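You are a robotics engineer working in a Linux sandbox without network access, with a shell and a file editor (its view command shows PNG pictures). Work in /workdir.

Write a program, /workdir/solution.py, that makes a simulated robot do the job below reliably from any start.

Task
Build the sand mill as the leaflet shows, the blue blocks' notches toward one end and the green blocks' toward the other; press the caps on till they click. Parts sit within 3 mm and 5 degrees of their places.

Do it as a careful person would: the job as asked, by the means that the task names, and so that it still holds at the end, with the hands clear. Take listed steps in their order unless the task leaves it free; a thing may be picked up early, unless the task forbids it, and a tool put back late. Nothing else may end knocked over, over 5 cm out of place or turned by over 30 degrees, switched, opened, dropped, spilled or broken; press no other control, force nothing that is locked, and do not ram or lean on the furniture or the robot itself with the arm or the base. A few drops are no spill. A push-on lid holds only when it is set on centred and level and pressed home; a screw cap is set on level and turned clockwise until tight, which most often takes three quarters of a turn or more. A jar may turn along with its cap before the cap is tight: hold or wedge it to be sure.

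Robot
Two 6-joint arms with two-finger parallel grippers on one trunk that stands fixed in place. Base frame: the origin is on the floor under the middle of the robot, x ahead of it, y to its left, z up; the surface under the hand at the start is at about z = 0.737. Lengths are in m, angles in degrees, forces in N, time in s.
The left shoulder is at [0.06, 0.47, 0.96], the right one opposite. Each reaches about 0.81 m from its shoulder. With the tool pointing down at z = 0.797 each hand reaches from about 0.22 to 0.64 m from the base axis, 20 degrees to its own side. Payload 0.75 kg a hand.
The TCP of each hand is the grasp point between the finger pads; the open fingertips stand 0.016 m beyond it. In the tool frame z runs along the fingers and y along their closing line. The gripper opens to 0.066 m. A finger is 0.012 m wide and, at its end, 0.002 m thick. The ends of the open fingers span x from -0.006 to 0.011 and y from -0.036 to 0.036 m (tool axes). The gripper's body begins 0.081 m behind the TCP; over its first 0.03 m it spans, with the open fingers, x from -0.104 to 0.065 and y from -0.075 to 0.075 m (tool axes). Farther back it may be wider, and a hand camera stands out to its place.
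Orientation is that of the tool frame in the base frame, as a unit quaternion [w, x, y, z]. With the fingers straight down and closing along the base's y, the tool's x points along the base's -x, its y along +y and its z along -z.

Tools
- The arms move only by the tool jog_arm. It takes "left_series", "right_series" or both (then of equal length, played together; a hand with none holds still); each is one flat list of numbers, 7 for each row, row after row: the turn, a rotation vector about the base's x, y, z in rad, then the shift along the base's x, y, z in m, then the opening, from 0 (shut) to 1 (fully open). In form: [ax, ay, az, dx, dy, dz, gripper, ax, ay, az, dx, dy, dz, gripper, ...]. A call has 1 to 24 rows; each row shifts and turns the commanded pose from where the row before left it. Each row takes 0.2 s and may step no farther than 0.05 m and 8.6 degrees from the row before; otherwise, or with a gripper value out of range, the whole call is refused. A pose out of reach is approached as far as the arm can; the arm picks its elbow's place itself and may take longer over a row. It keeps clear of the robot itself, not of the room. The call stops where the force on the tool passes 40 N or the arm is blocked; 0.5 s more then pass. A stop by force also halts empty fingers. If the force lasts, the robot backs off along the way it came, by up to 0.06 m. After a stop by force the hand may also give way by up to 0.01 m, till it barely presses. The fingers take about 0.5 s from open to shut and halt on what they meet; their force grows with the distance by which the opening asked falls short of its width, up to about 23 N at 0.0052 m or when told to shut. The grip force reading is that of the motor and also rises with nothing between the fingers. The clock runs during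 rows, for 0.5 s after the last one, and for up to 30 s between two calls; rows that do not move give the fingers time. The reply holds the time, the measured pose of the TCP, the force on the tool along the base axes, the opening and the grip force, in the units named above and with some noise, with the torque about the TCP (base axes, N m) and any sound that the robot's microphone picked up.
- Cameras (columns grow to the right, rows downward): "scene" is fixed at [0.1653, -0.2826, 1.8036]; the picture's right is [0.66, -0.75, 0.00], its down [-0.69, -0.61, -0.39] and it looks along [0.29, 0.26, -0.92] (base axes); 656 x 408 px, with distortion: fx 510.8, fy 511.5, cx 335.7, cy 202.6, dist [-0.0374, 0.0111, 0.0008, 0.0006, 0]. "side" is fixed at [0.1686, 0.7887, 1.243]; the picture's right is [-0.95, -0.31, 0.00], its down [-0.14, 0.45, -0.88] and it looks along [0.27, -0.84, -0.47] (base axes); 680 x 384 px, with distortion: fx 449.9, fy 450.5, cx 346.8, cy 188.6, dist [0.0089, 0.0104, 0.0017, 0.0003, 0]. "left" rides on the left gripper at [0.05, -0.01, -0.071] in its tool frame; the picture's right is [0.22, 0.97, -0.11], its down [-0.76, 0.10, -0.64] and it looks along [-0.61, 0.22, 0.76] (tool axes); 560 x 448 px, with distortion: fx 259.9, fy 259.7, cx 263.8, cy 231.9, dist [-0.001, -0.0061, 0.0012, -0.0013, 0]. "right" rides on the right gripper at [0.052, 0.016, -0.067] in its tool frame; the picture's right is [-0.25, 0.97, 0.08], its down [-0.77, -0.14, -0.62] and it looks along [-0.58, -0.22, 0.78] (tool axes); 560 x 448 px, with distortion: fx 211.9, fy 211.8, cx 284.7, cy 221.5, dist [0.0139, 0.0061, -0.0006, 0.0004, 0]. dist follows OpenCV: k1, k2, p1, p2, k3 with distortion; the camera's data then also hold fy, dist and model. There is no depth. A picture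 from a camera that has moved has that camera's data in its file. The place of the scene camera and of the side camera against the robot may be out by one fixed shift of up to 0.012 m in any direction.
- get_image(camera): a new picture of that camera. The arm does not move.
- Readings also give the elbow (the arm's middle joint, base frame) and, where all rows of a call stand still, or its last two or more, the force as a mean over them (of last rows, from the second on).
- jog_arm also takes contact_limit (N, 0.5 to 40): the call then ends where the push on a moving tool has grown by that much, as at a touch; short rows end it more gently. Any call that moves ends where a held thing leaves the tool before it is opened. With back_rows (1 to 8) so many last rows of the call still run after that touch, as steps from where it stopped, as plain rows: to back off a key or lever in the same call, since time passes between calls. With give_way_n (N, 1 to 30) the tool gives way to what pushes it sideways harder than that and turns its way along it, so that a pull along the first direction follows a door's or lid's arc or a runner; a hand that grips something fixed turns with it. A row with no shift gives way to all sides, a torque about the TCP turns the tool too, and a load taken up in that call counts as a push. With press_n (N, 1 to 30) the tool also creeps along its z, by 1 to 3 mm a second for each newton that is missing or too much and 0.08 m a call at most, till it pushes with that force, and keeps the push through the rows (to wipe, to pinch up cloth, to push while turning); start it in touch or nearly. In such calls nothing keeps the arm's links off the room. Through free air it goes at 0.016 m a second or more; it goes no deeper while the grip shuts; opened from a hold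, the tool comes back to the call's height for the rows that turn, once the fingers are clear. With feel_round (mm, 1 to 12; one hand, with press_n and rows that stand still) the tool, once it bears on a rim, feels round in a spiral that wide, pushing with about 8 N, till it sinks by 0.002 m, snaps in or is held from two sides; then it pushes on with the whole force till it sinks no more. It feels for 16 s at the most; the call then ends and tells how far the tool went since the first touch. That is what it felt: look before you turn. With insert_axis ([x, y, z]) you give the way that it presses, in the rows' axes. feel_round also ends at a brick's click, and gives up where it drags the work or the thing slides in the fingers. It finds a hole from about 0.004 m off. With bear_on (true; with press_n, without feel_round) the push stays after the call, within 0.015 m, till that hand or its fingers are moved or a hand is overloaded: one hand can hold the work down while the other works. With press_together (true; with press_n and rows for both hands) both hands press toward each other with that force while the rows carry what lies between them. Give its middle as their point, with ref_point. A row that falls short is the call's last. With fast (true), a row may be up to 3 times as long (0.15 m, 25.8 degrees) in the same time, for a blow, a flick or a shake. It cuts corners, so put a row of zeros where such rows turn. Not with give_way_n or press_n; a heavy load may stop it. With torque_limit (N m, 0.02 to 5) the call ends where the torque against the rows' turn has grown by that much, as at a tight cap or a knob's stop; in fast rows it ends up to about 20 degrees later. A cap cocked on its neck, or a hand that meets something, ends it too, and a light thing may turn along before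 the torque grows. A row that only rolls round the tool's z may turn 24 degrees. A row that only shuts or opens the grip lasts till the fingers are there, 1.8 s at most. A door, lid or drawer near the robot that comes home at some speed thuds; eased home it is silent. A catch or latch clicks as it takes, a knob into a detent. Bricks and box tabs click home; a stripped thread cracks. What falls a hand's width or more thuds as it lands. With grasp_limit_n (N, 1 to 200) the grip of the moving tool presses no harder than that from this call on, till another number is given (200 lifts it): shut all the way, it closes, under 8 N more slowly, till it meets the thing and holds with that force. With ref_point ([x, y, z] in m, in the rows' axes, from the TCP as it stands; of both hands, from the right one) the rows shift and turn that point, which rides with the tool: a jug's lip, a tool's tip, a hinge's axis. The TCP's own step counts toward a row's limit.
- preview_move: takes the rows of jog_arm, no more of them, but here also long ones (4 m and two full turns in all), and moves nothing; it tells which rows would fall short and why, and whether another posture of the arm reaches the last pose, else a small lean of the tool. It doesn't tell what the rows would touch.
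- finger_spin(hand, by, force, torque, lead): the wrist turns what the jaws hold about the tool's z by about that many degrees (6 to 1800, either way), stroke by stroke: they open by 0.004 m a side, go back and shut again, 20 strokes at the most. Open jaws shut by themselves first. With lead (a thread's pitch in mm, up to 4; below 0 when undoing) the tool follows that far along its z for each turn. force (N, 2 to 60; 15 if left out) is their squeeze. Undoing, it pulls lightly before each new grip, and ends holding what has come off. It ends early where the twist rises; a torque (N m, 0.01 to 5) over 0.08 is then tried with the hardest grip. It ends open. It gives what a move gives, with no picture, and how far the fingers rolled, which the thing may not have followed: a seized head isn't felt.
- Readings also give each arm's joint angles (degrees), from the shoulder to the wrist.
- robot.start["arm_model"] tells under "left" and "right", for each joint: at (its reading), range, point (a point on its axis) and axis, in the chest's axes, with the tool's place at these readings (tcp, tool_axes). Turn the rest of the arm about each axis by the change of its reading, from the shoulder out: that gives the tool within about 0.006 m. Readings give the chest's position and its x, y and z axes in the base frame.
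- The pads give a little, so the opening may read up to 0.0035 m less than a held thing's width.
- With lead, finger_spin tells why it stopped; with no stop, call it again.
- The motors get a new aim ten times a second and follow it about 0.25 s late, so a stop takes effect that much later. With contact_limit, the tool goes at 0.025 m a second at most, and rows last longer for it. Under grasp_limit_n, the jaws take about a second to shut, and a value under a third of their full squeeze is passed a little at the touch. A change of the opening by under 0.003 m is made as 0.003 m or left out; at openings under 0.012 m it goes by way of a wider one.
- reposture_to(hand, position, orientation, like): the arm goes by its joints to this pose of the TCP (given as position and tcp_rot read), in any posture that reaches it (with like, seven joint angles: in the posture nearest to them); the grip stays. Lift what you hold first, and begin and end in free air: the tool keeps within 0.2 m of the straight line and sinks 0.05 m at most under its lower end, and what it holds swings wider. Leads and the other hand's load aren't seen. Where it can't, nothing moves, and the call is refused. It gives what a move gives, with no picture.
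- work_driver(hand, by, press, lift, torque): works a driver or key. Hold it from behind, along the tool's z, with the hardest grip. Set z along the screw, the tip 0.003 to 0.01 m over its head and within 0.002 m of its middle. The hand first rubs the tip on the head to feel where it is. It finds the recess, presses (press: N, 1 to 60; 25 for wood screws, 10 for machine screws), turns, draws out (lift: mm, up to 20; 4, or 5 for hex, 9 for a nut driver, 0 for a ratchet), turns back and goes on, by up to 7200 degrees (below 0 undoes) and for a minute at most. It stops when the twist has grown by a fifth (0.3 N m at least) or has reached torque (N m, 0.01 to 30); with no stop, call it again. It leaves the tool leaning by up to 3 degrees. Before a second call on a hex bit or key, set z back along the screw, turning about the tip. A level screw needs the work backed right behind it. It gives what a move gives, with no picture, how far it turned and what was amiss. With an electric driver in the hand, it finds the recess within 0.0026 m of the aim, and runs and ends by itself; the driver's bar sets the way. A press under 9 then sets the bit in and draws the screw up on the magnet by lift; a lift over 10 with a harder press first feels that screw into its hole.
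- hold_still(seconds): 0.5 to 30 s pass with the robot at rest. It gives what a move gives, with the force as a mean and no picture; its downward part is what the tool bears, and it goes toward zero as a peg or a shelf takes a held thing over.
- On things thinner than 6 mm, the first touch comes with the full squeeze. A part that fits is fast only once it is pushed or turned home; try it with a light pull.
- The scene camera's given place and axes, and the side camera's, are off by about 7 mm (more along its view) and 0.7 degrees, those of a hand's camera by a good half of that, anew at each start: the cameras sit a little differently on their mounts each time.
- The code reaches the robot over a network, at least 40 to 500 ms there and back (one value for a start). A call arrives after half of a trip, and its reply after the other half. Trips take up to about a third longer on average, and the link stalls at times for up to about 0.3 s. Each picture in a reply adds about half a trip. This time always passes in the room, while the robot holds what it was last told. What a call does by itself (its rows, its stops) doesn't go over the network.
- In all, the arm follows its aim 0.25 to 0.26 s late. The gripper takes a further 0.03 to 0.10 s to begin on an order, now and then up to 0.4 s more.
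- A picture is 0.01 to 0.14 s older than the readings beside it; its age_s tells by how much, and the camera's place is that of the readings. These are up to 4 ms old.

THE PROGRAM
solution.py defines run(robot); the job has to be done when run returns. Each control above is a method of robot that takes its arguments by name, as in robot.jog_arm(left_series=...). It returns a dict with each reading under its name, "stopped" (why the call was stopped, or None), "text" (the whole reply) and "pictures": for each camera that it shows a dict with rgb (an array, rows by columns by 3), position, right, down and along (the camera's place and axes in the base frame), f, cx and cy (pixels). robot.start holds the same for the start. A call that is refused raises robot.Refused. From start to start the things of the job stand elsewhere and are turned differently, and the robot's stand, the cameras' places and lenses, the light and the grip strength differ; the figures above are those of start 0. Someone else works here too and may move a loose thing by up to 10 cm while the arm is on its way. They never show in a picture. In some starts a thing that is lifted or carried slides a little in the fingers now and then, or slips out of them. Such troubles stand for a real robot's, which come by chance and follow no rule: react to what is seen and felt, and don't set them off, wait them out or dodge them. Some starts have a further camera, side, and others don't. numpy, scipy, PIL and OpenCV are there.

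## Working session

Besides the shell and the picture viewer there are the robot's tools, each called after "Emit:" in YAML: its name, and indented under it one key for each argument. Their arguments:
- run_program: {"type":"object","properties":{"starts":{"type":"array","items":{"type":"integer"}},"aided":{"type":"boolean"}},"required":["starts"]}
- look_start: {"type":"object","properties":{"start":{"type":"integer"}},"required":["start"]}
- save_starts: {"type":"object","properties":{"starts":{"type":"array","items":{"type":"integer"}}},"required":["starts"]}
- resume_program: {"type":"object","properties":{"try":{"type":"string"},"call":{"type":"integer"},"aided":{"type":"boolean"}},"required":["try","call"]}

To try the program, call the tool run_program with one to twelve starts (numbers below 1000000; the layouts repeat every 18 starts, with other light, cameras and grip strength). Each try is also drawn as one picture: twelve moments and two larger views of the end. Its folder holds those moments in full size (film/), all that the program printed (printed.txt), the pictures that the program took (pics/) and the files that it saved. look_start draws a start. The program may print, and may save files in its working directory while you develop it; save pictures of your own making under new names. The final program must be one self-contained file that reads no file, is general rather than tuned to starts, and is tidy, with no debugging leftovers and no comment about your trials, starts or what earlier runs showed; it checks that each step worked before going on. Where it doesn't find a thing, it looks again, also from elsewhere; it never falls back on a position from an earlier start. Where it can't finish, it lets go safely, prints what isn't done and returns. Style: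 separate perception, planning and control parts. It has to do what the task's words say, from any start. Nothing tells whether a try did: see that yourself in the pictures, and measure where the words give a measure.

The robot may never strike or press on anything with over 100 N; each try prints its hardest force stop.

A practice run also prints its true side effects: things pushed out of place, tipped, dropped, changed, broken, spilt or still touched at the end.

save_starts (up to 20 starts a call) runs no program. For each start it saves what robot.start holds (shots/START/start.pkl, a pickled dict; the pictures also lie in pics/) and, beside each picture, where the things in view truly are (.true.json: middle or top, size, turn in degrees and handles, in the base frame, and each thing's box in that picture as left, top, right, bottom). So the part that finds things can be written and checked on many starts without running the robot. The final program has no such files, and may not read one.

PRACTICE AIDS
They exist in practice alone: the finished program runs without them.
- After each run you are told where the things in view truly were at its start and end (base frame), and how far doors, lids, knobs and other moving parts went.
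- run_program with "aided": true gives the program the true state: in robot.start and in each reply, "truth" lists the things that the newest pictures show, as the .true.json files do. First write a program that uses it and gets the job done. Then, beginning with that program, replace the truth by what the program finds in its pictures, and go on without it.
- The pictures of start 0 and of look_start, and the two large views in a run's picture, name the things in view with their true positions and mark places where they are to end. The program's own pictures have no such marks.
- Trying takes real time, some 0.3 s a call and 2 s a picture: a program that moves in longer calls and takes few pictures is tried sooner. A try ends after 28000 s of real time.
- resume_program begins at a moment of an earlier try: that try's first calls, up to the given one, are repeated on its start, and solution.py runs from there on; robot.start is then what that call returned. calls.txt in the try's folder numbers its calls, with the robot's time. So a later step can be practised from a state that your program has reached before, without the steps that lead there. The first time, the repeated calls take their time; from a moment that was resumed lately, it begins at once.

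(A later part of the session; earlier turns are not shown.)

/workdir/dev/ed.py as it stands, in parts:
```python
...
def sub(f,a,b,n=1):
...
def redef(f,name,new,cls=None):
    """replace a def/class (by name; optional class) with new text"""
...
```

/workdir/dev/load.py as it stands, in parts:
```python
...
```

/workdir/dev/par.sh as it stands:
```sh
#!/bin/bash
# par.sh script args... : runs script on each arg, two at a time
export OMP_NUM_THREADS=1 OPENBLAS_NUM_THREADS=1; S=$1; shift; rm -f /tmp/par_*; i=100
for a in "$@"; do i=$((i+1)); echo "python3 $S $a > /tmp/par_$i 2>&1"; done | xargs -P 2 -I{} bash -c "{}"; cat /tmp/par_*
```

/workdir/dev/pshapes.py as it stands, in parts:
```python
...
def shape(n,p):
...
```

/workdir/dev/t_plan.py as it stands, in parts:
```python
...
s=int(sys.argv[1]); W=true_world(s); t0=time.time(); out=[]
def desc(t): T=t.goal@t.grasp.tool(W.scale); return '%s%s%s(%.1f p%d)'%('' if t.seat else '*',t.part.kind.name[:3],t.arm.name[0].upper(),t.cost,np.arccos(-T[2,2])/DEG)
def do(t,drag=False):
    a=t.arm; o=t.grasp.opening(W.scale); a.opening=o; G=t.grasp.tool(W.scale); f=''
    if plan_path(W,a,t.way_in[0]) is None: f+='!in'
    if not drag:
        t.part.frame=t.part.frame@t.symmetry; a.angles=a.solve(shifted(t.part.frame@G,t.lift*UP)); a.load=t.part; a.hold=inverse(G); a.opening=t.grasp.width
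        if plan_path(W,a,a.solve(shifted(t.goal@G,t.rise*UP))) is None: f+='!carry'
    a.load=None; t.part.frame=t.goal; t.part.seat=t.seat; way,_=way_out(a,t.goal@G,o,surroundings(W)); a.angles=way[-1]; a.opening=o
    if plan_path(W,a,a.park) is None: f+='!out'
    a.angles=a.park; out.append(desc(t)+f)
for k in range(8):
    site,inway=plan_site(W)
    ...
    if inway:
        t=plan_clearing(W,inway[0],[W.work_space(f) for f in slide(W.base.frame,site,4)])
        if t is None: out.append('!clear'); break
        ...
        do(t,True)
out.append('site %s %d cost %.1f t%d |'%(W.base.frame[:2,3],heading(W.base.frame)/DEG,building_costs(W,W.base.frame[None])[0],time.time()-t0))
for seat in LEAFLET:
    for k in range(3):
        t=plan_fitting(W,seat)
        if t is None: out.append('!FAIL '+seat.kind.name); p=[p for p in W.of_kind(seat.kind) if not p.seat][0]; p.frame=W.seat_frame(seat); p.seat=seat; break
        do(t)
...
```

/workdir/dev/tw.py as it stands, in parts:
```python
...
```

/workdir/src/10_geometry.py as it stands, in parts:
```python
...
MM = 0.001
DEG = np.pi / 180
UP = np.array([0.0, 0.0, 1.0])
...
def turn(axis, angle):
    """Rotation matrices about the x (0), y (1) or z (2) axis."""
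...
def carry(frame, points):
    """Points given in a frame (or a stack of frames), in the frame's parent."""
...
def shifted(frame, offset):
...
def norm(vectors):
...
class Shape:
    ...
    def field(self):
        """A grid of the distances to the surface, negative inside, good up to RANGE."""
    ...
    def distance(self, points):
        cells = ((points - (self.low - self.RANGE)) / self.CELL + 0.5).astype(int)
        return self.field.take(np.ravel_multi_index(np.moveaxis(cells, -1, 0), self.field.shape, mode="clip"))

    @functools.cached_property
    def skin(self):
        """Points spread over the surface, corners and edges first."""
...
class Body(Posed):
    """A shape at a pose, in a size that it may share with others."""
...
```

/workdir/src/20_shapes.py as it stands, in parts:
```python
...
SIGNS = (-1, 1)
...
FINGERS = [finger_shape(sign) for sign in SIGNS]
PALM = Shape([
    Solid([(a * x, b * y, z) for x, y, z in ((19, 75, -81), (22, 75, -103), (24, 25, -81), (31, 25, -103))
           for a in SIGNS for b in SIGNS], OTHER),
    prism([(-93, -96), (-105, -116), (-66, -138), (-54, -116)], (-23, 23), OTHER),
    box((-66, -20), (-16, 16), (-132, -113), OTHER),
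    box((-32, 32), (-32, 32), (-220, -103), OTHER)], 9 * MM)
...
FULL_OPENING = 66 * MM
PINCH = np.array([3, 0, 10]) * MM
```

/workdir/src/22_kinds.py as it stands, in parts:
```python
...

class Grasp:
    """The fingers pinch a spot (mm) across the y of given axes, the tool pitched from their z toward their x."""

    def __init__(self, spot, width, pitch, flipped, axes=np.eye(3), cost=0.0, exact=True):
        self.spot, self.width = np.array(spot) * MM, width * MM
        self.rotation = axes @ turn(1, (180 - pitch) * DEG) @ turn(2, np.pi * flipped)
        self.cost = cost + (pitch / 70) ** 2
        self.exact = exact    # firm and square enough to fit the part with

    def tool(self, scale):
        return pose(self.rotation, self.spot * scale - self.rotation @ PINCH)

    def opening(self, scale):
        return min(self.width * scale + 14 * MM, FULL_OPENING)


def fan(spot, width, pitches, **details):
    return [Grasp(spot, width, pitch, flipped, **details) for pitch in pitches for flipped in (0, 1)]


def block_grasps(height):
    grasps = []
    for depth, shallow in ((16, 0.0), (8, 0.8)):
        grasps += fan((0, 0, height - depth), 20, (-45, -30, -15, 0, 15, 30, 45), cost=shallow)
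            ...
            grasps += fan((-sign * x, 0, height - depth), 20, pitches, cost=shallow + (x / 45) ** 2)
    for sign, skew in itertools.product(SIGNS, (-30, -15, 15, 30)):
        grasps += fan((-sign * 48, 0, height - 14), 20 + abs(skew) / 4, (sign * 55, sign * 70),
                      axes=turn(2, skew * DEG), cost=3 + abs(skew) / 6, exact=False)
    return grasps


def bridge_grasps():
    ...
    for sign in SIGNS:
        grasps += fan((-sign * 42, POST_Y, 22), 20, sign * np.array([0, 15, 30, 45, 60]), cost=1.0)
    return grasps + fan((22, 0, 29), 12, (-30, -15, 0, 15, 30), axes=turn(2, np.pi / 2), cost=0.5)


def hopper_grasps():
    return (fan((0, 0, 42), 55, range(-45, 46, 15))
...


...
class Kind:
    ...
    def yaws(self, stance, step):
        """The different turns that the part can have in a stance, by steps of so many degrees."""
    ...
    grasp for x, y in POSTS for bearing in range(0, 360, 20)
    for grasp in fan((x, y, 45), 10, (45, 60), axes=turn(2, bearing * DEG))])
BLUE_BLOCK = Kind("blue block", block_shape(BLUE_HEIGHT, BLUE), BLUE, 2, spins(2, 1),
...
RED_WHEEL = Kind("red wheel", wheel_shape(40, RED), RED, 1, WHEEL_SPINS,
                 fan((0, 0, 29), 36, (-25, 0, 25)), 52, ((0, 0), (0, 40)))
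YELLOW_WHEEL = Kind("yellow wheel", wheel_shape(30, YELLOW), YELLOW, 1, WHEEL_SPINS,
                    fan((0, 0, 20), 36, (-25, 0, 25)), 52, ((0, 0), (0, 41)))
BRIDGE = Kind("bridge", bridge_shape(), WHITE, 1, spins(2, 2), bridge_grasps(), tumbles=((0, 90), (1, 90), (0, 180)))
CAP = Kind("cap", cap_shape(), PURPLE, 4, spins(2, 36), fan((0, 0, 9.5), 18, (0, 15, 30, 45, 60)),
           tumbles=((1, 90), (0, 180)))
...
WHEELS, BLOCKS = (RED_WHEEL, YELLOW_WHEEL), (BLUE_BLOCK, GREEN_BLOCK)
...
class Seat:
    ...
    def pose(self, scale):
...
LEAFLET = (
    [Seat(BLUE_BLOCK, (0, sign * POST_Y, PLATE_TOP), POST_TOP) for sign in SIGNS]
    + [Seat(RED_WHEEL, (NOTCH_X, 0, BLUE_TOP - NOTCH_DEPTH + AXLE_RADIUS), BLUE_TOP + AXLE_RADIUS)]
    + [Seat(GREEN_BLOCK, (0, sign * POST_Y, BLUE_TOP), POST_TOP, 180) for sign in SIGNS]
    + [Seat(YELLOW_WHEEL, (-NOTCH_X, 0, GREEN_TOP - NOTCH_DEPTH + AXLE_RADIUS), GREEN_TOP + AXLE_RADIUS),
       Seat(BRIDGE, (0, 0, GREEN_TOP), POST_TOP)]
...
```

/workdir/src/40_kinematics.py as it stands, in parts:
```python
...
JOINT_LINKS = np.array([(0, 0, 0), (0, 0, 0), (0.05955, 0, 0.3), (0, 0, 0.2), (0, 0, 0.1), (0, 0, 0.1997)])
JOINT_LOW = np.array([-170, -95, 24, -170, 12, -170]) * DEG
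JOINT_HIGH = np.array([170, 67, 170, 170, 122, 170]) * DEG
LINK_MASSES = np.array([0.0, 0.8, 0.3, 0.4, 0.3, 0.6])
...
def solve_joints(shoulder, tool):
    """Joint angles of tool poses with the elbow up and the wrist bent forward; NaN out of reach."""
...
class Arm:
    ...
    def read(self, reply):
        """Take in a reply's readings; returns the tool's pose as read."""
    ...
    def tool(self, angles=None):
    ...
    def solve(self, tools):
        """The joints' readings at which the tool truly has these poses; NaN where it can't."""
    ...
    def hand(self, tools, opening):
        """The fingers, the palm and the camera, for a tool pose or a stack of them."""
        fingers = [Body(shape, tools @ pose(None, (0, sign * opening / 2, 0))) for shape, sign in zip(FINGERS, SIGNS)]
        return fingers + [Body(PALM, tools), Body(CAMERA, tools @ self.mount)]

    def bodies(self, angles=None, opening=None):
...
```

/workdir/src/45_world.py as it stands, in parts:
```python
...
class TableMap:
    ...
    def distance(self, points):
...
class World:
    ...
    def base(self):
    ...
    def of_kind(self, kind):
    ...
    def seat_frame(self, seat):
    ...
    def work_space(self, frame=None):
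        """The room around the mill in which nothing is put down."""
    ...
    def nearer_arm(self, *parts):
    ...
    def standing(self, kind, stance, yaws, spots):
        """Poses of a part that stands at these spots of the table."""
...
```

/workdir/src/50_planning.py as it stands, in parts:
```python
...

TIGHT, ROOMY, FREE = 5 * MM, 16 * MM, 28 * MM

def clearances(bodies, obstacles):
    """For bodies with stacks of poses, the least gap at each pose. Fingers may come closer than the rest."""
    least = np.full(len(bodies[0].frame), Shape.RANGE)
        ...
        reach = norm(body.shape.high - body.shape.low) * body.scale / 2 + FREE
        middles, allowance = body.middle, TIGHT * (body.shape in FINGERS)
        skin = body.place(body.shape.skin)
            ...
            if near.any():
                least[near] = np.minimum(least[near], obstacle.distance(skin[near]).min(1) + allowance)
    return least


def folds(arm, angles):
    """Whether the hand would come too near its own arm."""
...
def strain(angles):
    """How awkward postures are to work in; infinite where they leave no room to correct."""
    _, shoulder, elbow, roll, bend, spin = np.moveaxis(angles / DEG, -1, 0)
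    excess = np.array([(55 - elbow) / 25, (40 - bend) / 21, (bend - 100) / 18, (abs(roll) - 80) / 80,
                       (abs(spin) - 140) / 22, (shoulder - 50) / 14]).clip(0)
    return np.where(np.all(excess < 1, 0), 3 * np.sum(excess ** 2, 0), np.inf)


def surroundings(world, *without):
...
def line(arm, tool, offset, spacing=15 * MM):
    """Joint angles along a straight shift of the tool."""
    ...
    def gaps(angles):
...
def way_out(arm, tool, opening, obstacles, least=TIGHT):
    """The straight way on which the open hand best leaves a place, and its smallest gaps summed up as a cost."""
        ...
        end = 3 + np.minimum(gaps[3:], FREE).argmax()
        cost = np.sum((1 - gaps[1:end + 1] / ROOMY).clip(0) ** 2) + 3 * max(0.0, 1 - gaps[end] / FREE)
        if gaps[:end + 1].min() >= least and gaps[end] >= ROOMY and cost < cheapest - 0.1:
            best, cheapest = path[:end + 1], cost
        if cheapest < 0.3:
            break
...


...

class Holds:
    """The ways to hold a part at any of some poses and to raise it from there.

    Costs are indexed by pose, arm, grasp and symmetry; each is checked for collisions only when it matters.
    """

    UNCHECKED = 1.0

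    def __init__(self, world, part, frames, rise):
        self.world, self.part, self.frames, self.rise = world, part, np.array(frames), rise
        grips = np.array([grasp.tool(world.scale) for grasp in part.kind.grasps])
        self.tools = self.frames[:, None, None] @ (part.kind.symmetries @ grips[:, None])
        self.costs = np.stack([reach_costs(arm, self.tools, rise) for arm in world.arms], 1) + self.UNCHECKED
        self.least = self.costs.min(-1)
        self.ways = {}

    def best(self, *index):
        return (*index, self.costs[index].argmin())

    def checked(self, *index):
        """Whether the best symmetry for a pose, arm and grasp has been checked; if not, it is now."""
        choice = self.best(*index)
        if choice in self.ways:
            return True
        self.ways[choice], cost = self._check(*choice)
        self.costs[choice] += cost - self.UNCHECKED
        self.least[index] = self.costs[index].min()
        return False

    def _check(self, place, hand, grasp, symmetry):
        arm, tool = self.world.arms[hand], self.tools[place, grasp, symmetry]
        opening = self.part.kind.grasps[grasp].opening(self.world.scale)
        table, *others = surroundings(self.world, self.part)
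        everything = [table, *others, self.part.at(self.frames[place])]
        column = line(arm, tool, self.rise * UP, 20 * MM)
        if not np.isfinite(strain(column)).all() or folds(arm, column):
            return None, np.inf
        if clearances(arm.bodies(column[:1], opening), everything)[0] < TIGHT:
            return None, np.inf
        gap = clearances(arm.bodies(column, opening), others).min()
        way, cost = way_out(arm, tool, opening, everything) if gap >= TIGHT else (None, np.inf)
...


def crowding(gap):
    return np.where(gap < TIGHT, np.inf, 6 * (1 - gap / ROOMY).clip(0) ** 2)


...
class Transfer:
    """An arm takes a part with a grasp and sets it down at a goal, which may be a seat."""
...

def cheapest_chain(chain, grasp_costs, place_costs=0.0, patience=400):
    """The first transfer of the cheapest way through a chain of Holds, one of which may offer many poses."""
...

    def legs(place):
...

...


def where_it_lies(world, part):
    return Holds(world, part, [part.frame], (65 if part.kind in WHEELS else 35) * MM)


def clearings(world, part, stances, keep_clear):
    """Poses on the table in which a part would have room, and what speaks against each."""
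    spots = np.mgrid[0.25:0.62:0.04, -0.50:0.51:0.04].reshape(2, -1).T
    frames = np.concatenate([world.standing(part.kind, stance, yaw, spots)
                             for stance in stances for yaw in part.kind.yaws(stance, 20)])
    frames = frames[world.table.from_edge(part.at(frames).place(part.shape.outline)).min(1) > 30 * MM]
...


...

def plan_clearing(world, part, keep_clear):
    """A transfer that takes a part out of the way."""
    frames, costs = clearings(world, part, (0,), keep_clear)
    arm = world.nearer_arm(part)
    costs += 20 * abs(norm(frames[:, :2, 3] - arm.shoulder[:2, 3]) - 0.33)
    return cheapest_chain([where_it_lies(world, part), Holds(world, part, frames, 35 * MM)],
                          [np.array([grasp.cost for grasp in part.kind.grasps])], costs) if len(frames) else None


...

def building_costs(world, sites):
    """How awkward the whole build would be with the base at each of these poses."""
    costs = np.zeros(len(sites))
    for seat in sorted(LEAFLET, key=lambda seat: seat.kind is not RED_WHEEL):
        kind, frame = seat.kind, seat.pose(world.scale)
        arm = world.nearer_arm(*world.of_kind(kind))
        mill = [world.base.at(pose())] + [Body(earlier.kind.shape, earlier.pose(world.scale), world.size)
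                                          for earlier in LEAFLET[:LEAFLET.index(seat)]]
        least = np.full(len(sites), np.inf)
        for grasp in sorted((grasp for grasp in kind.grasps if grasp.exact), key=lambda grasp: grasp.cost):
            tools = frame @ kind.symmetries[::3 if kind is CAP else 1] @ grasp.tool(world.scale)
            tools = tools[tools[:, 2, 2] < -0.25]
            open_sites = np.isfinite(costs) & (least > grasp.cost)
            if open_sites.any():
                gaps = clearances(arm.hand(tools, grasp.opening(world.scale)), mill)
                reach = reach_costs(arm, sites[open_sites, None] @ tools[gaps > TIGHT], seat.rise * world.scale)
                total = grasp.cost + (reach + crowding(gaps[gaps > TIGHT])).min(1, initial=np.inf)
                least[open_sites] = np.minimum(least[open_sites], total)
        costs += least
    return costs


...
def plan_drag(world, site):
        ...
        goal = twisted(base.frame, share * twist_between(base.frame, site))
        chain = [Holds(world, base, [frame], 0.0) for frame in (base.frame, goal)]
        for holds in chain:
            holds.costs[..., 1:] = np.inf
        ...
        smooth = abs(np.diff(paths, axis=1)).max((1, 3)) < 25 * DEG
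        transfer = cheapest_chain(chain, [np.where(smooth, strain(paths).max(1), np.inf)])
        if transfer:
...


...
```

```bash
cd /workdir && export OMP_NUM_THREADS=1 OPENBLAS_NUM_THREADS=1 && cat > /tmp/e.py <<'E'
import sys; sys.path.insert(0,'dev')
from ed import *
sub('10','''        cells = ((points - (self.low - self.RANGE)) / self.CELL + 0.5).astype(int)
        return self.field.take(np.ravel_multi_index(np.moveaxis(cells, -1, 0), self.field.shape, mode="clip"))
''','''        cells = np.moveaxis((points - (self.low - self.RANGE)) / self.CELL, -1, 0)
        result = self.field.take(np.ravel_multi_index((cells + 0.5).astype(int), self.field.shape, mode="clip"))
        close = abs(result) < 6 * self.CELL
        result[close] = ndimage.map_coordinates(self.field, cells[:, close], order=1)
        return result
''')
sub('50','TIGHT, ROOMY, FREE = 5 * MM','TIGHT, ROOMY, FREE = 2.5 * MM')
sub('50','Fingers may come closer','Fingertips may come closer')
sub('50','TIGHT * (body.shape in FINGERS)','6 * MM * (body.shape in FINGERS) * (body.shape.skin[:, 2] > -15 * MM)')
sub('50','obstacle.distance(skin[near]).min(1) + allowance)','(obstacle.distance(skin[near]) + allowance).min(1))')
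sub('50','6 * (1 - gap / ROOMY).clip(0) ** 2)','(12 * MM / np.maximum(gap, TIGHT)) ** 2)')
sub('50','cost = np.sum((1 - gaps[1:end + 1] / ROOMY).clip(0) ** 2) + 3','cost = 0.2 * crowding(gaps[1:end + 1].clip(TIGHT)).sum() + 3')
sub('50','if cheapest < 0.3:','if cheapest < 0.6:')
sub('22','fan((0, 0, 29), 36, (-25, 0, 25))','wheel_grasps(31)')
sub('22','fan((0, 0, 20), 36, (-25, 0, 25))','wheel_grasps(21)')
sub('22','def hopper_grasps():','''def wheel_grasps(radius):
    return [Grasp((0, 0, radius), 36, pitch, 0) for pitch in range(-30, 31, 6)]


def hopper_grasps():''')
E
python3 /tmp/e.py && dev/par.sh dev/t_plan.py $(seq 0 17)
```

```text
0 *basL(2.2 p60) site [ 0.35 -0.02] -92 cost 17.2 t2 | bluL(4.4 p56) bluL(27.5 p40) redR(6.4 p6) greL(2.0 p14) *greL(11.1 p54) greL(2.4 p30) yelR(2.1 p18) briR(2.1 p15) capL(1.4 p0) capL(1.5 p15) capL(1.6 p29) capL(1.9 p29) hopR(1.2 p14) t7
1 *basR(1.1 p45) site [ 0.4  -0.05] -20 cost 16.3 t2 | bluL(4.5 p40) bluL(8.5 p40) redR(3.7 p4) greL(3.3 p30) *greL(2.9 p15) greL(2.0 p30) *yelR(3.7 p0) yelR(2.0 p1) briR(2.6 p0) capL(1.6 p29) capL(1.5 p15) capL(2.1 p45) capL(3.1 p29) hopR(1.0 p14) t13
2 *basR(1.7 p45) site [ 0.37 -0.1 ] -26 cost 22.8 t2 | bluL(7.3 p40) *bluL(5.8 p30) bluL(3.2 p56) !FAIL red wheel greL(2.7 p48) *greL(5.6 p29) greR(2.4 p30) *yelR(2.9 p6) yelR(1.7 p4) briR(1.9 p0) capL(1.9 p29) capL(1.6 p29) capR(2.6 p29) capL(1.9 p45) hopR(0.8 p0) t14
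3 site [ 0.39 -0.07] 97 cost 17.4 t1 | bluL(10.8 p30) !FAIL blue block redR(2.7 p4) greL(2.9 p29) *greL(3.6 p30) greL(2.4 p29) yelR(2.1 p0) briR(2.5 p0) capL(2.1 p45) capL(1.9 p45) capL(1.7 p29) capL(1.6 p15) hopR(1.2 p14) t8
4 *basL(8.1 p45) site [ 0.37 -0.05] -97 cost 19.8 t2 | bluL(3.8 p56) *bluL(4.8 p14) bluL(3.3 p56) redR(10.2 p7) greL(2.2 p30) greL(3.6 p40) yelR(2.2 p19) briR(2.3 p15) capL(1.5 p15) capL(1.6 p29) capL(1.6 p29) !FAIL cap hopR(1.0 p14) t9
5 *basR(1.4 p45) site [ 0.3  -0.12] -95 cost 18.8 t3 | bluL(10.5 p56) !FAIL blue block *redR(6.1 p0) *redR(6.0 p12) *redR(6.0 p12) greR(1.8 p15) !FAIL green block yelR(2.1 p11) briR(1.7 p0) capL(1.6 p15) capL(1.6 p29) capL(1.9 p45) capR(2.7 p29) hopR(1.0 p0) t18
6 *bluL(2.2 p30) *greL(0.9 p0) *basR(1.7 p45) *bluL(1.8 p14) *basR(1.6 p45) site [ 0.35 -0.05] -16 cost 16.5 t8 | *bluL(15.0 p0) bluR(13.4 p40) *bluL(5.8 p0) bluL(4.9 p56) !FAIL red wheel greL(5.3 p48) greL(8.5 p14) yelR(2.0 p4) briR(2.4 p0) capL(1.6 p29) capL(1.5 p15) capL(2.0 p45) capL(1.6 p29) hopR(1.1 p0) t20
7 *bluL(1.3 p14) *basR(1.4 p45) site [ 0.32 -0.05] -101 cost 17.1 t4 | bluL(4.9 p48) *bluL(4.2 p30) bluL(3.0 p56) redR(7.3 p7) greL(1.7 p14) *greR(3.1 p30) greR(1.8 p0) yelR(2.1 p19) briR(2.1 p14) capL(1.4 p0) capL(1.5 p15) capL(1.9 p29) capR(3.2 p29) hopR(0.9 p0) t10
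8 *basR(2.9 p45) site [ 0.35 -0.05] -24 cost 16.6 t2 | bluL(10.1 p48) bluL(7.9 p48) !FAIL red wheel greL(2.4 p30) greL(2.1 p14) yelR(2.1 p7) briR(2.1 p15) capL(1.7 p29) capL(1.5 p15) capL(1.9 p45) capL(2.7 p29) hopR(0.9 p0) t9
9 *basR(1.2 p45) site [ 0.3  -0.07] 80 cost 16.5 t2 | bluL(3.7 p48) !FAIL blue block redR(5.7 p7) greR(2.2 p14) greR(2.8 p14) yelR(1.9 p4) briR(1.7 p0) capL(1.9 p45) capL(1.6 p29) capL(1.9 p15) capL(1.5 p15) hopR(1.2 p0) t7
10 *bluL(1.7 p29) *greL(1.7 p0) *basL(3.6 p45) site [ 0.32 -0.02] 162 cost 13.4 t6 | bluL(11.1 p48) !FAIL blue block *redR(3.9 p0) *redR(3.7 p0) *redR(3.7 p0) greL(1.8 p15) greL(2.4 p29) yelR(2.0 p12) briR(1.7 p0) capL(1.5 p15) capL(1.7 p29) capL(1.6 p15) capL(1.7 p15) hopR(1.1 p14) t17
11 *basR(1.3 p45) site [ 0.35 -0.1 ] 160 cost 16.7 t2 | bluL(5.3 p56) !FAIL blue block *redR(3.2 p10) *redR(3.1 p25) *redR(3.1 p25) greR(2.9 p0) greR(3.9 p14) yelR(2.0 p4) briR(2.4 p0) capL(1.9 p45) capL(2.7 p45) capL(1.7 p29) capL(2.2 p29) hopR(1.1 p0) t14
12 *capL(1.1 p15) *basL(5.5 p60) site [ 0.3  -0.02] -99 cost 13.8 t4 | bluL(4.2 p48) bluL(3.8 p56) redR(2.2 p4) greL(2.3 p14) greL(3.6 p14) yelR(2.0 p10) briR(1.7 p0) capL(1.3 p0) capL(1.4 p15) capL(1.5 p15) capL(1.6 p29) hopR(1.4 p14) t8
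13 *greL(0.9 p0) *basR(1.2 p45) site [ 0.37 -0.07] -97 cost 19.6 t4 | bluL(3.2 p56) bluL(4.9 p48) !FAIL red wheel greL(2.9 p40) *greL(12.6 p54) greL(2.5 p40) yelR(2.1 p18) briR(2.2 p15) capL(1.4 p15) capL(1.6 p30) capL(2.0 p30) capL(2.2 p45) hopR(0.9 p0) t10
14 *basR(2.2 p60) site [ 0.32 -0.05] -99 cost 13.8 t2 | *bluR(13.3 p54) bluL(4.7 p56) !FAIL blue block redR(2.2 p4) greL(2.2 p14) *greL(3.8 p29) greL(2.4 p30) yelR(2.0 p11) briR(1.7 p0) capL(1.5 p0) capL(1.5 p15) capL(1.7 p29) capL(2.2 p29) hopR(1.2 p0) t11
15 site [ 0.36 -0.08] -97 cost 16.4 t1 | bluL(3.9 p56) *bluR(9.3 p29) bluL(3.5 p40) *redR(4.7 p4) redR(3.9 p4) greR(3.4 p0) greL(5.3 p56) *yelR(3.2 p6) yelR(1.8 p10) briR(2.0 p0) capL(1.5 p15) capL(1.6 p29) capL(2.2 p29) capL(3.0 p45) hopR(0.9 p0) t13
16 *basR(1.2 p45) site [ 0.3  -0.02] -99 cost 16.4 t2 | bluL(3.9 p56) bluL(13.8 p29)!in redR(6.2 p6) greL(2.2 p0) greL(2.9 p40) *yelR(3.1 p4) yelR(1.8 p10) briR(4.5 p29) capL(1.5 p15) capL(1.5 p15) capL(1.5 p15) capL(3.1 p29) hopR(0.8 p0) t10
17 *greL(0.8 p0) *greL(1.3 p30) *basR(9.7 p45) site [ 0.35 -0.02] -21 cost 14.7 t5 | bluL(5.4 p40)!in bluL(25.4 p40) *redR(4.7 p0) *redR(4.5 p0) *redR(4.5 p19) greL(2.0 p30) greL(1.6 p15) *yelR(3.1 p4) yelR(1.8 p5) briR(2.7 p0) capL(1.5 p15) capL(1.5 p15) capL(2.0 p30) capL(3.3 p30) hopR(1.0 p15) t17
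```

```bash
cd /workdir && export OMP_NUM_THREADS=1 OPENBLAS_NUM_THREADS=1 && cat > /tmp/e.py <<'E'
import sys; sys.path.insert(0,'dev')
from ed import *
sub('dev/t_plan.py',"        if t is None: out.append('!FAIL '","        if (t is None or k==1 and not t.seat) and os.environ.get('WHY'): why(seat)\n        if t is None: out.append('!FAIL '")
sub('dev/t_plan.py',"for k in range(8):",'''def full(H):
    for i in np.ndindex(H.least.shape):
        while np.isfinite(H.least[i]) and not H.checked(*i): pass
    return H.least[0]
def why(seat):
    print('WHY',s,seat.kind.name,*out)
    for p in W.of_kind(seat.kind):
        if p.seat: continue
        A=where_it_lies(W,p); B=Holds(W,p,[W.seat_frame(seat)],seat.rise*W.scale); ra=np.isfinite(A.least[0]).sum(1); rb=np.isfinite(B.least[0]).sum(1); a=full(A); b=full(B)
        print('  at',p.frame[:3,3],'start reach',ra,'ok',np.isfinite(a).sum(1),a.min(1),'end reach',rb,'ok',np.isfinite(b).sum(1),b.min(1),'both',(a+b).min(1),'checks',len(A.ways),len(B.ways),'clearings',len(clearings(W,p,(0,),[W.work_space()])[0]))
for k in range(8):''')
E
python3 /tmp/e.py && WHY=1 dev/par.sh dev/t_plan.py 2 3 4 5 9 10 11 14 | grep -A2 WHY | grep -v '^[0-9]' | cut -c1-220
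```

```text
WHY 2 red wheel *basR(1.7 p45) site [ 0.37 -0.1 ] -26 cost 22.8 t3 | bluL(7.3 p40) *bluL(5.8 p30) bluL(3.2 p56)
  at [ 0.33 -0.3   0.8 ] start reach [ 0 11] ok [ 0 11] [ inf 0.52] end reach [11 11] ok [ 0 11] [  inf 13.44] both [  inf 14.02] checks 11 778 clearings 358
WHY 3 blue block site [ 0.39 -0.07] 97 cost 17.4 t1 | bluL(10.8 p30)
  at [0.39 0.17 0.74] start reach [129  40] ok [24  2] [0.48 4.69] end reach [64 97] ok [32 11] [0.95 3.74] both [inf inf] checks 169 161 clearings 1015
WHY 4 cap *basL(8.1 p45) site [ 0.37 -0.05] -97 cost 19.8 t3 | bluL(3.8 p56) *bluL(4.8 p14) bluL(3.3 p56) redR(10.2 p7) greL(2.2 p30) greL(3.6 p40) yelR(2.2 p19) briR(2.3 p15) capL(1.5 p15) capL(1.6 p29) capL(1.6 p29)
  at [0.76 0.3  0.75] start reach [0 0] ok [0 0] [inf inf] end reach [ 6 10] ok [ 6 10] [1.2  1.11] both [inf inf] checks 0 227 clearings 144
WHY 5 blue block *basR(1.4 p45) site [ 0.3  -0.12] -95 cost 18.8 t3 | bluL(10.5 p56)
  at [0.37 0.08 0.74] start reach [92 69] ok [32 44] [1.04 0.95] end reach [54 99] ok [ 2 27] [18.44  0.73] both [inf inf] checks 161 153 clearings 874
WHY 5 red wheel *basR(1.4 p45) site [ 0.3  -0.12] -95 cost 18.8 t3 | bluL(10.5 p56) !FAIL blue block *redR(6.1 p0)
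  at [ 0.41 -0.3   0.79] start reach [ 0 11] ok [ 0 11] [ inf 0.32] end reach [11 11] ok [ 0 11] [ inf 4.97] both [ inf 5.28] checks 11 648 clearings 466
WHY 5 green block *basR(1.4 p45) site [ 0.3  -0.12] -95 cost 18.8 t3 | bluL(10.5 p56) !FAIL blue block *redR(6.1 p0) *redR(6.0 p12) *redR(6.0 p12) greR(1.8 p15)
  at [0.64 0.13 0.74] start reach [0 0] ok [0 0] [inf inf] end reach [ 54 103] ok [54 97] [0.76 0.75] both [inf inf] checks 0 157 clearings 1120
WHY 9 blue block *basR(1.2 p45) site [ 0.3  -0.07] 80 cost 16.5 t3 | bluL(3.7 p48)
  at [ 0.51 -0.06  0.75] start reach [42 76] ok [33 64] [1.83 1.42] end reach [75 59] ok [2 5] [18.43  4.66] both [inf inf] checks 118 134 clearings 479
WHY 10 blue block *bluL(1.7 p29) *greL(1.7 p0) *basL(3.6 p45) site [ 0.32 -0.02] 162 cost 13.4 t6 | bluL(11.1 p48)
  at [0.5  0.14 0.75] start reach [88  0] ok [45  0] [0.32  inf] end reach [ 72 146] ok [ 0 10] [ inf 1.31] both [inf inf] checks 88 218 clearings 872
WHY 10 red wheel *bluL(1.7 p29) *greL(1.7 p0) *basL(3.6 p45) site [ 0.32 -0.02] 162 cost 13.4 t6 | bluL(11.1 p48) !FAIL blue block *redR(3.9 p0)
  at [ 0.37 -0.5   0.8 ] start reach [ 0 11] ok [ 0 11] [ inf 0.31] end reach [11 11] ok [ 2 11] [22.46  2.09] both [ inf 2.42] checks 11 827 clearings 457
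WHY 11 blue block *basR(1.3 p45) site [ 0.35 -0.1 ] 160 cost 16.7 t3 | bluL(5.3 p56)
  at [0.34 0.12 0.74] start reach [108  66] ok [98 16] [0.37 1.25] end reach [ 41 149] ok [0 9] [ inf 0.79] both [inf inf] checks 174 190 clearings 752
WHY 11 red wheel *basR(1.3 p45) site [ 0.35 -0.1 ] 160 cost 16.7 t3 | bluL(5.3 p56) !FAIL blue block *redR(3.2 p10)
  at [ 0.57 -0.22  0.79] start reach [ 0 11] ok [ 0 11] [ inf 0.31] end reach [11 11] ok [ 5 11] [24.65  1.8 ] both [ inf 2.14] checks 11 778 clearings 388
WHY 14 blue block *basR(2.2 p60) site [ 0.32 -0.05] -99 cost 13.8 t3 | *bluR(13.3 p54) bluL(4.7 p56)
  at [0.22 0.08 0.74] start reach [69 80] ok [0 0] [inf inf] end reach [68 82] ok [11 24] [1.39 0.79] both [inf inf] checks 149 150 clearings 951
```

```bash
cd /workdir && export OMP_NUM_THREADS=1 OPENBLAS_NUM_THREADS=1 && cat > dev/t_far.py <<'E'
exec(open('/workdir/dev/load.py').read())
st=pickle.load(open(f'/workdir/shots/4/start.pkl','rb')); m=st['arm_model']['left']
print([j['range'] for j in (m['joints'] if 'joints' in m else m)] if 'joints' in m else m)
sh=pose(None,(0.06,0.47,0.96)); c=np.array([0.763,0.303,0.737]); b=np.arctan2(c[1]-.47,c[0]-.06)
for p in range(35,80,4):
    g=Grasp((0,0,9.5),18,p,0); print(p,solve_joints(sh,pose(turn(2,b),c)@g.tool(1))/DEG,solve_joints(sh,pose(turn(2,b+0.35),c)@g.tool(1))/DEG)
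E
python3 dev/t_far.py
```

```text
{'at': [39.74, 4.27, 0.0, 84.13, 0.02, 92.84, 39.55], 'range': [[-175.0, 175.0], [-104.0, 70.0], [0.0, 0.0], [2.0, 178.0], [-175.0, 175.0], [-105.0, 126.0], [-175.0, 175.0]], 'point': [[0.06, 0.47, -0.0481], [0.06, 0.47, 0.0], [0.06, 0.47, 0.0], [0.1229, 0.4177, 0.2947], [0.2766, 0.2899, 0.3003], [0.3535, 0.2261, 0.3031], [0.3517, 0.2275, 0.1984]], 'axis': [[0.0, 0.0, -1.0], [0.6392, 0.769, 0.0], [0.0, 0.0, 0.0], [0.6392, 0.769, 0.0], [-0.7687, 0.639, -0.0278], [0.6392, 0.769, -0.0003], [0.0169, -0.0137, 0.9998]], 'slides': [False, False, False, False, False, False, False], 'tcp': [0.3502, 0.2288, 0.1034], 'tool_axes': [[-0.9999, 0.0024, 0.0162], [0.0026, 0.9999, 0.0137], [-0.0161, 0.0137, -0.9998]]}
35 [-13.36    nan    nan    nan    nan    nan] [-17.14    nan    nan    nan    nan    nan]
39 [-13.36  72.67  33.03  -0.    35.3   -0.  ] [-17.59  79.44  19.2   20.78  46.85 -33.87]
43 [-13.36  69.42  41.65  -0.    25.94   0.  ] [-18.04  73.67  32.86  28.52  36.69 -42.16]
47 [-13.36  67.5   47.77   0.    17.73  -0.  ] [-18.47  71.16  40.1   38.18  30.21 -51.96]
51 [-13.36  66.39  52.47  -0.    10.14   0.  ] [-18.89  69.79  45.25  50.81  25.65 -64.64]
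55 [-13.36  65.87  56.14  -0.     2.99  -0.  ] [-19.28  69.14  49.1   66.38  23.05 -80.19]
59 [ -13.36   65.85   58.98 -180.      3.83  180.  ] [-19.64  69.04  51.99  83.2   22.52 -96.95]
63 [ -13.36   66.24   61.1  -180.     10.34 -180.  ] [ -19.98   69.39   54.08   98.6    23.86 -112.23]
67 [ -13.36   67.02   62.55  180.     16.57 -180.  ] [ -20.28   70.15   55.45  110.96   26.56 -124.43]
71 [ -13.36   68.14   63.37 -180.     22.51  180.  ] [ -20.54   71.27   56.16  120.26   30.06 -133.5 ]
75 [ -13.36   69.58   63.57  180.     28.15 -180.  ] [ -20.76   72.72   56.22  127.16   33.96 -140.08]
79 [ -13.36   71.32   63.17 -180.     33.49  180.  ] [ -20.93   74.5    55.63  132.33   38.   -144.84]
```

```bash
cd /workdir && export OMP_NUM_THREADS=1 OPENBLAS_NUM_THREADS=1 && cat > /tmp/e.py <<'E'
import sys; sys.path.insert(0,'dev')
from ed import *
redef('22','Grasp','''
class Grasp:
    """The fingers pinch a spot (mm) across the part's y, or across a bearing from that.

    The tool is pitched from straight down toward x. It may come leaning sideways; the part then tips into line with it.
    """

    def __init__(self, spot, width, pitch, flipped, bearing=0, lean=0, cost=0.0):
        self.spot, self.width, self.lean = np.array(spot) * MM, width * MM, lean * DEG
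        self.axes = turn(2, bearing * DEG)
        self.rotation = turn(1, (180 - pitch) * DEG) @ turn(2, np.pi * flipped)
        self.cost = cost + (pitch / 70) ** 2 + abs(lean) / 4

    def tool(self, scale, coming=False):
        """The tool's pose in the part's frame."""
        rotation = self.axes @ turn(0, self.lean * coming) @ self.rotation
        return pose(rotation, self.spot * scale - rotation @ PINCH)

    def opening(self, scale):
        return min(self.width * scale + (14 + 20 * abs(self.lean)) * MM, FULL_OPENING)
''')
sub('22','''    for sign, skew in itertools.product(SIGNS, (-30, -15, 15, 30)):
        grasps += fan((-sign * 48, 0, height - 14), 20 + abs(skew) / 4, (sign * 55, sign * 70),
                      axes=turn(2, skew * DEG), cost=3 + abs(skew) / 6, exact=False)
''','''    for (x, pitch), lean in itertools.product(((0, 0), (0, -25), (0, 25), (48, -40), (-48, 40)), (-40, -30, -15, 15, 30, 40)):
        grasps += fan((x, 0, height - 16), 20, (pitch,), lean=lean, cost=(x / 45) ** 2)
''')
sub('22','axes=turn(2, np.pi / 2), cost=0.5','bearing=90, cost=0.5')
sub('22','axes=turn(2, bearing * DEG))','bearing=bearing)')
sub('22','18, (0, 15, 30, 45, 60))','18, (0, 15, 30, 40, 45, 50, 65))')
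sub('40','[170, 67, 170','[170, 69.7, 170')
sub('40','''        fingers = [Body(shape, tools @ pose(None, (0, sign * opening / 2, 0))) for shape, sign in zip(FINGERS, SIGNS)]''',
'''        fingers = [Body(shape, tools @ pose(None, np.multiply.outer(opening, (0, sign / 2, 0))))
                   for shape, sign in zip(FINGERS, SIGNS)]''')
sub('50','''(55 - elbow) / 25, (40 - bend) / 21, (bend - 100) / 18, (abs(roll) - 80) / 80,
                       (abs(spin) - 140) / 22, (shoulder - 50) / 14]).clip(0)
    return np.where(np.all(excess < 1, 0), 3 * np''','''(55 - elbow) / 27, (40 - bend) / 26, (bend - 102) / 18, (abs(roll) - 85) / 80,
                       (abs(spin) - 143) / 22, (shoulder - 50) / 19.3]).clip(0)
    return np.where(np.all(excess < 1, 0), 5 * np''')
redef('50','Holds','''
class Holds:
    """The ways to take a part from, or leave it at, any of some poses, by a straight rise or descent.

    Costs are indexed by pose, arm, grasp and symmetry; each is checked in full only when it matters.
    """

    def __init__(self, world, part, frames, rise, taking):
        self.world, self.part, self.frames, self.rise = world, part, np.array(frames), rise
        self.openings = np.array([grasp.opening(world.scale) for grasp in part.kind.grasps])
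        grips = np.array([grasp.tool(world.scale, taking) for grasp in part.kind.grasps])
        self.tools = self.frames[:, None, None] @ (part.kind.symmetries @ grips[:, None])
        self.reach = np.stack([reach_costs(arm, self.tools, rise, world.table) for arm in world.arms], 1)
        self.costs = self.reach + (1.0 if len(frames) > 1 else 0.3)
        for hand, arm in enumerate(world.arms * (len(frames) == 1)):
            grasp, symmetry = np.nonzero(np.isfinite(self.reach[0, hand]))
            gaps = clearances(arm.hand(self.tools[0, grasp, symmetry], self.openings[grasp]), surroundings(world, part))
            self.costs[0, hand, grasp, symmetry] += 1.3 * crowding(gaps)
        self.least = self.costs.min(-1)
        self.ways = {}

    def best(self, *index):
        return (*index, self.costs[index].argmin())

    def checked(self, *index):
        """Whether the best symmetry for a pose, arm and grasp has been checked; if not, it is now."""
        choice = self.best(*index)
        if choice in self.ways:
            return True
        self.ways[choice], cost = self._check(*choice)
        self.costs[choice] = self.reach[choice] + cost
        self.least[index] = self.costs[index].min()
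        return False

    def _check(self, place, hand, grasp, symmetry):
        arm, tool, opening = self.world.arms[hand], self.tools[place, grasp, symmetry], self.openings[grasp]
        others = surroundings(self.world, self.part)
        everything = others + [self.part.at(self.frames[place])]
        column = line(arm, tool, self.rise * UP, 20 * MM)
        if not np.isfinite(strain(column)).all() or folds(arm, column):
            return None, np.inf
        if clearances(arm.bodies(column[:1], opening), everything)[0] < TIGHT:
            return None, np.inf
        gap = clearances(arm.bodies(column, opening), others).min()
        way, cost = way_out(arm, tool, opening, everything) if gap >= TIGHT else (None, np.inf)
        return way, cost + crowding(gap)
''')
redef('50','reach_costs','''
def reach_costs(arm, tools, rise, table):
    """How awkward it is for an arm to take these tool poses over the table and to rise from them."""
    costs = np.full(tools.shape[:-2], np.inf)
    wrists = tools[..., :3, 3] - JOINT_LINKS[5, 2] * tools[..., :3, 2]
    likely = (tools[..., 2, 2] < -0.25) & (norm(wrists - arm.shoulder[:3, 3]) < 0.62)
    costs[likely] = np.maximum(*(strain(arm.solve(shifted(tools[likely], height * UP))) for height in (0, rise)))
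    low = np.isfinite(costs) & (tools[..., 2, 2] > -0.9)
    costs[low] += np.where(table.distance(carry(tools[low], PALM.corners)).min(1) > 8 * MM, 0.0, np.inf)
    return costs
''')
redef('50','cheapest_chain','''
def cheapest_chain(legs, grasp_costs=0.0, place_costs=0.0, patience=600):
    """The first transfer of the cheapest way along legs, each a pair of Holds; many poses may be offered for one stop."""
    def at(holds, place):
        return place if len(holds.frames) > 1 else 0

    def options(place):
        return [sum(holds.least[at(holds, place)] for holds in leg) + grasp_costs for leg in legs]

    grasp_costs = grasp_costs + np.array([grasp.cost for grasp in legs[0][0].part.kind.grasps])
    totals = np.array([sum(costs.min() for costs in options(place)) for place in range(len(legs[0][1].frames))])
    for _ in range(patience):
        place = np.argmin(totals + place_costs)
        if not np.isfinite(totals[place]):
            break
        picks = [np.unravel_index(costs.argmin(), costs.shape) for costs in options(place)]
        links = sorted(((holds, pick) for leg, pick in zip(legs, picks) for holds in leg), key=lambda link: len(link[0].frames))
        if all(holds.checked(at(holds, place), *pick) for holds, pick in links):
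            return Transfer(*legs[0], place, *picks[0], (totals + place_costs)[place])
        totals[place] = sum(costs.min() for costs in options(place))
    return None
''')
sub('50','else 35) * MM)','else 35) * MM, taking=True)')
redef('50','plan_fitting','''
def plan_fitting(world, seat, regrasp_cost=5.0):
    """The next transfer toward filling a seat: straight there, or first to where the part can be taken better."""
    ends = [(where_it_lies(world, part), Holds(world, part, [world.seat_frame(seat)], seat.rise * world.scale, taking=False))
            for part in world.of_kind(seat.kind) if part.seat is None]
    found = [transfer for leg in ends if (transfer := cheapest_chain([leg]))]
    for transfer in found:
        transfer.seat = seat
    if not any(transfer.cost < regrasp_cost + 5 or seat.kind not in BLOCKS for transfer in found):
        for start, end in ends:
            frames, costs = clearings(world, start.part, [world.work_space()])
            leave, take = (Holds(world, start.part, frames, 35 * MM, taking) for taking in (False, True))
            found.append(cheapest_chain([(start, leave), (take, end)], place_costs=costs + regrasp_cost) if len(frames) else None)
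    return min(filter(None, found), key=lambda transfer: transfer.cost, default=None)
''')
sub('50','''def clearings(world, part, stances, keep_clear):''','''def clearings(world, part, keep_clear):''')
sub('50','''    frames = np.concatenate([world.standing(part.kind, stance, yaw, spots)
                             for stance in stances for yaw in part.kind.yaws(stance, 20)])''','''    stance = int(part.kind in WHEELS)
    frames = np.concatenate([world.standing(part.kind, stance, yaw, spots) for yaw in part.kind.yaws(stance, 20)])''')
redef('50','plan_clearing','''
def plan_clearing(world, part, keep_clear):
    """A transfer that takes a part out of the way."""
    frames, costs = clearings(world, part, keep_clear)
    costs += 20 * abs(norm(frames[:, :2, 3] - world.nearer_arm(part).shoulder[:2, 3]) - 0.33)
    leg = where_it_lies(world, part), Holds(world, part, frames, 35 * MM, taking=False)
    return cheapest_chain([leg], place_costs=costs) if len(frames) else None
''')
redef('50','building_costs','''
def building_costs(world, sites):
    """How awkward the whole build would be with the base at each of these poses."""
    costs = np.zeros(len(sites))
    for index, seat in enumerate(LEAFLET):
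        kind, arm = seat.kind, world.nearer_arm(*world.of_kind(seat.kind))
        mill = [world.base.at(pose())] + [Body(each.kind.shape, each.pose(world.scale), world.size) for each in LEAFLET[:index]]
        grips, openings, prices = map(np.array, zip(*((grasp.tool(world.scale), grasp.opening(world.scale), grasp.cost)
                                                      for grasp in kind.grasps)))
        tools = seat.pose(world.scale) @ kind.symmetries[::3 if kind is CAP else 1] @ grips[:, None]
        grasp, symmetry = np.nonzero(tools[..., 2, 2] < -0.25)
        tools = tools[grasp, symmetry]
        prices = prices[grasp] + crowding(clearances(arm.hand(tools, openings[grasp]), mill))
        least = np.full(len(sites), prices.min() + 10).clip(0, 40)
        for choice in np.argsort(prices)[:60]:
            hopeful = (least > prices[choice]) & (costs < costs.min() + 20)
            reach = reach_costs(arm, sites[hopeful] @ tools[choice], seat.rise * world.scale, world.table)
            least[hopeful] = np.minimum(least[hopeful], prices[choice] + reach)
        costs += least
    return costs
''')
sub('50','''        chain = [Holds(world, base, [frame], 0.0) for frame in (base.frame, goal)]
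        for holds in chain:''','''        leg = [Holds(world, base, [frame], 0.0, taking=False) for frame in (base.frame, goal)]
        for holds in leg:''')
sub('50','cheapest_chain(chain, [np.where(smooth, strain(paths).max(1), np.inf)])','cheapest_chain([leg], np.where(smooth, strain(paths).max(1), np.inf))')
sub('dev/t_plan.py','seat.rise*W.scale); ra','seat.rise*W.scale,False); ra')
sub('dev/t_plan.py','clearings(W,p,(0,),','clearings(W,p,')
sub('dev/t_plan.py','a.solve(shifted(t.part.frame@G,','a.solve(shifted(t.part.frame@t.grasp.tool(W.scale,True),')
sub('dev/t_plan.py',"np.arccos(-T[2,2])/DEG)","np.arccos(-T[2,2])/DEG)+('lean%d'%(t.grasp.lean/DEG) if t.grasp.lean else '')")
E
python3 /tmp/e.py && WHY=1 dev/par.sh dev/t_plan.py $(seq 0 17) | sed -E 's/ cap[LR]\([12][^)]*\)//g; s/ (hop|bri|yel)R\([012]\.[^)]*\)//g'
```

```text
0 *basL(2.9 p60) site [ 0.35 -0.02] -92 cost 17.6 t2 | bluL(4.8 p48) *bluL(10.4 p15) bluL(3.9 p56) redR(6.7 p6) greL(2.0 p14) greL(7.8 p40)lean-14 capL(3.4 p15) capL(3.8 p29) capL(4.1 p29) t8
1 *basR(1.3 p45) site [ 0.4  -0.05] -20 cost 16.6 t2 | bluL(4.4 p40) bluL(9.4 p29) redR(4.0 p4) greL(3.6 p30) *greL(8.0 p15) greL(1.9 p30) capL(4.4 p29) capL(3.9 p15) capR(4.7 p0) capL(4.6 p29) t9
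2 *bluL(2.2 p0) *basR(1.4 p45) site [ 0.37 -0.07] -26 cost 21.1 t4 | *bluL(10.5 p0) bluL(4.1 p48) *bluL(15.7 p24)lean14 bluL(3.7 p56) redR(14.1 p4) greL(2.5 p40) greL(10.5 p24)lean-29 capL(4.3 p29) capL(3.8 p15) capL(4.7 p45) capL(4.6 p40) t12
3 site [ 0.39 -0.07] 97 cost 17.3 t1 | *bluL(10.5 p0) bluL(3.8 p56) *bluL(12.6 p15) bluL(5.1 p56) redR(2.8 p4) greL(3.1 p29) *greL(9.1 p30) greL(2.4 p29) capL(4.3 p45) capL(4.0 p40) capL(3.8 p29) capL(3.4 p15) t11
4 *basR(8.3 p45) site [ 0.37 -0.05] -97 cost 19.8 t2 | bluL(3.7 p48) *bluL(10.7 p14) bluL(3.3 p56) redR(10.3 p7) greL(2.2 p30) greL(3.5 p40) capL(3.8 p15) capL(4.4 p29) capL(4.4 p29) t8
5 *basR(1.3 p45) site [ 0.3  -0.12] -95 cost 18.7 t2 | bluL(12.3 p56) *bluR(14.5 p15) bluR(5.0 p48) redR(5.5 p7) greR(1.8 p15) *greL(17.1 p0)lean29 greL(2.4 p40) capL(3.6 p15) capL(3.8 p29) capL(4.1 p40) capR(4.8 p29) t11
6 *bluL(3.8 p30) *greL(3.4 p0) *basR(2.1 p45) *bluL(4.3 p14) *basL(10.8 p45) site [ 0.32 -0.02] -107 cost 16.2 t8 | bluL(5.0 p56) *bluL(9.5 p0) bluL(3.5 p56) redR(6.5 p7) greL(2.7 p0) *greL(8.2 p0) greL(2.4 p30) capL(3.3 p15) capL(3.3 p15) capL(3.8 p29) t15
7 *bluL(1.9 p0) *basR(1.8 p45) site [ 0.32 -0.05] -101 cost 17.0 t4 | bluL(9.2 p29) *bluL(10.2 p30) bluL(3.0 p56) redR(7.2 p7) greL(1.7 p14) *greR(8.4 p30) greR(1.6 p15) capL(3.0 p0) capL(3.7 p15) capL(4.1 p29) capR(5.4 p29) t11
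8 *basR(1.5 p45) site [ 0.37 -0.07] -24 cost 17.6 t2 | bluL(5.2 p48) bluL(7.3 p48) redR(5.8 p6) greL(3.8 p40) greL(2.8 p30) capL(4.1 p29) capL(3.7 p15) capL(4.6 p45) capL(5.3 p40) t6
9 *basR(2.2 p45) site [ 0.3  -0.07] 80 cost 16.5 t2 | bluL(3.7 p48) *bluR(22.6 p14) bluR(13.0 p48) redR(5.7 p7) greR(2.2 p14) greR(2.9 p14) capL(3.9 p40) capL(3.6 p29) capL(3.6 p29) capL(3.2 p15) t8
10 *greR(7.6 p29) *capL(6.0 p15) *basR(1.8 p45) site [ 0.35 -0.05] -108 cost 14.6 t6 | *bluL(11.8 p0) bluL(5.5 p56) *bluL(10.8 p0) bluL(3.1 p56) redR(2.6 p4) greL(2.3 p14) greL(2.7 p40) capL(3.3 p0) capL(4.0 p29) capL(4.0 p29) capL(4.3 p45) t14
11 *greL(2.1 p0) *greL(3.5 p14) *basR(15.1 p45) site [ 0.35 -0.07] 85 cost 14.7 t5 | bluL(3.3 p56) *bluL(10.8 p0) bluL(3.6 p56) redR(2.6 p4) greR(2.7 p30) greL(6.3 p15) capL(4.1 p45) capL(4.0 p40) capL(3.7 p29) capL(3.6 p15) t11
12 *capL(5.0 p0) *basR(5.4 p45) site [ 0.3  -0.02] -99 cost 13.7 t6 | bluL(4.2 p56) bluL(3.9 p56) redR(2.2 p4) greL(2.2 p14) greL(16.6 p24)lean-29 capL(3.2 p0) capL(3.3 p15) capL(3.6 p29) t12
13 *greL(1.7 p0) *basR(1.6 p45) site [ 0.37 -0.07] -97 cost 18.9 t4 | bluL(3.2 p56) bluL(4.4 p48) redR(7.2 p7) greL(3.9 p45) greL(10.5 p40)lean-14 capL(3.5 p15) capL(4.0 p30) capL(4.2 p40) capL(4.6 p50) t9
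14 *basR(2.7 p60)!in site [ 0.32 -0.05] -99 cost 13.7 t3 | *bluR(16.6 p56) bluL(4.3 p48) *bluL(20.2 p25)lean-29 bluL(4.7 p48) redR(2.1 p4) greL(2.2 p14) *greL(9.2 p29) greL(2.4 p30) capL(3.3 p15) capL(3.7 p29) capL(4.0 p40) t13
15 site [ 0.36 -0.08] -97 cost 16.0 t1 | bluL(3.7 p48) bluL(13.4 p40)lean-29 redR(4.1 p4) greR(3.4 p0) greL(6.3 p56) capL(3.9 p15) capL(4.4 p29) capL(4.7 p40) capL(5.3 p50) t8
16 *basR(1.4 p45) site [ 0.32 -0.02] -114 cost 16.5 t2 | bluL(4.2 p48) *bluL(9.8 p14) bluL(3.4 p48) redR(6.3 p6) greL(2.3 p0) greL(2.8 p40) briR(5.3 p29) capL(3.3 p0) capL(3.8 p15) capL(3.8 p15) capL(5.7 p29) t8
17 *greL(2.5 p0) *greL(2.9 p14) *basR(5.5 p45) site [ 0.35 -0.02] -6 cost 15.1 t6 | bluL(5.1 p40)!in bluL(7.6 p40) redR(3.8 p4) greL(2.4 p44) greL(1.9 p14) capL(4.1 p15) capL(3.9 p15) capL(4.8 p29) capL(5.9 p29) t10
```

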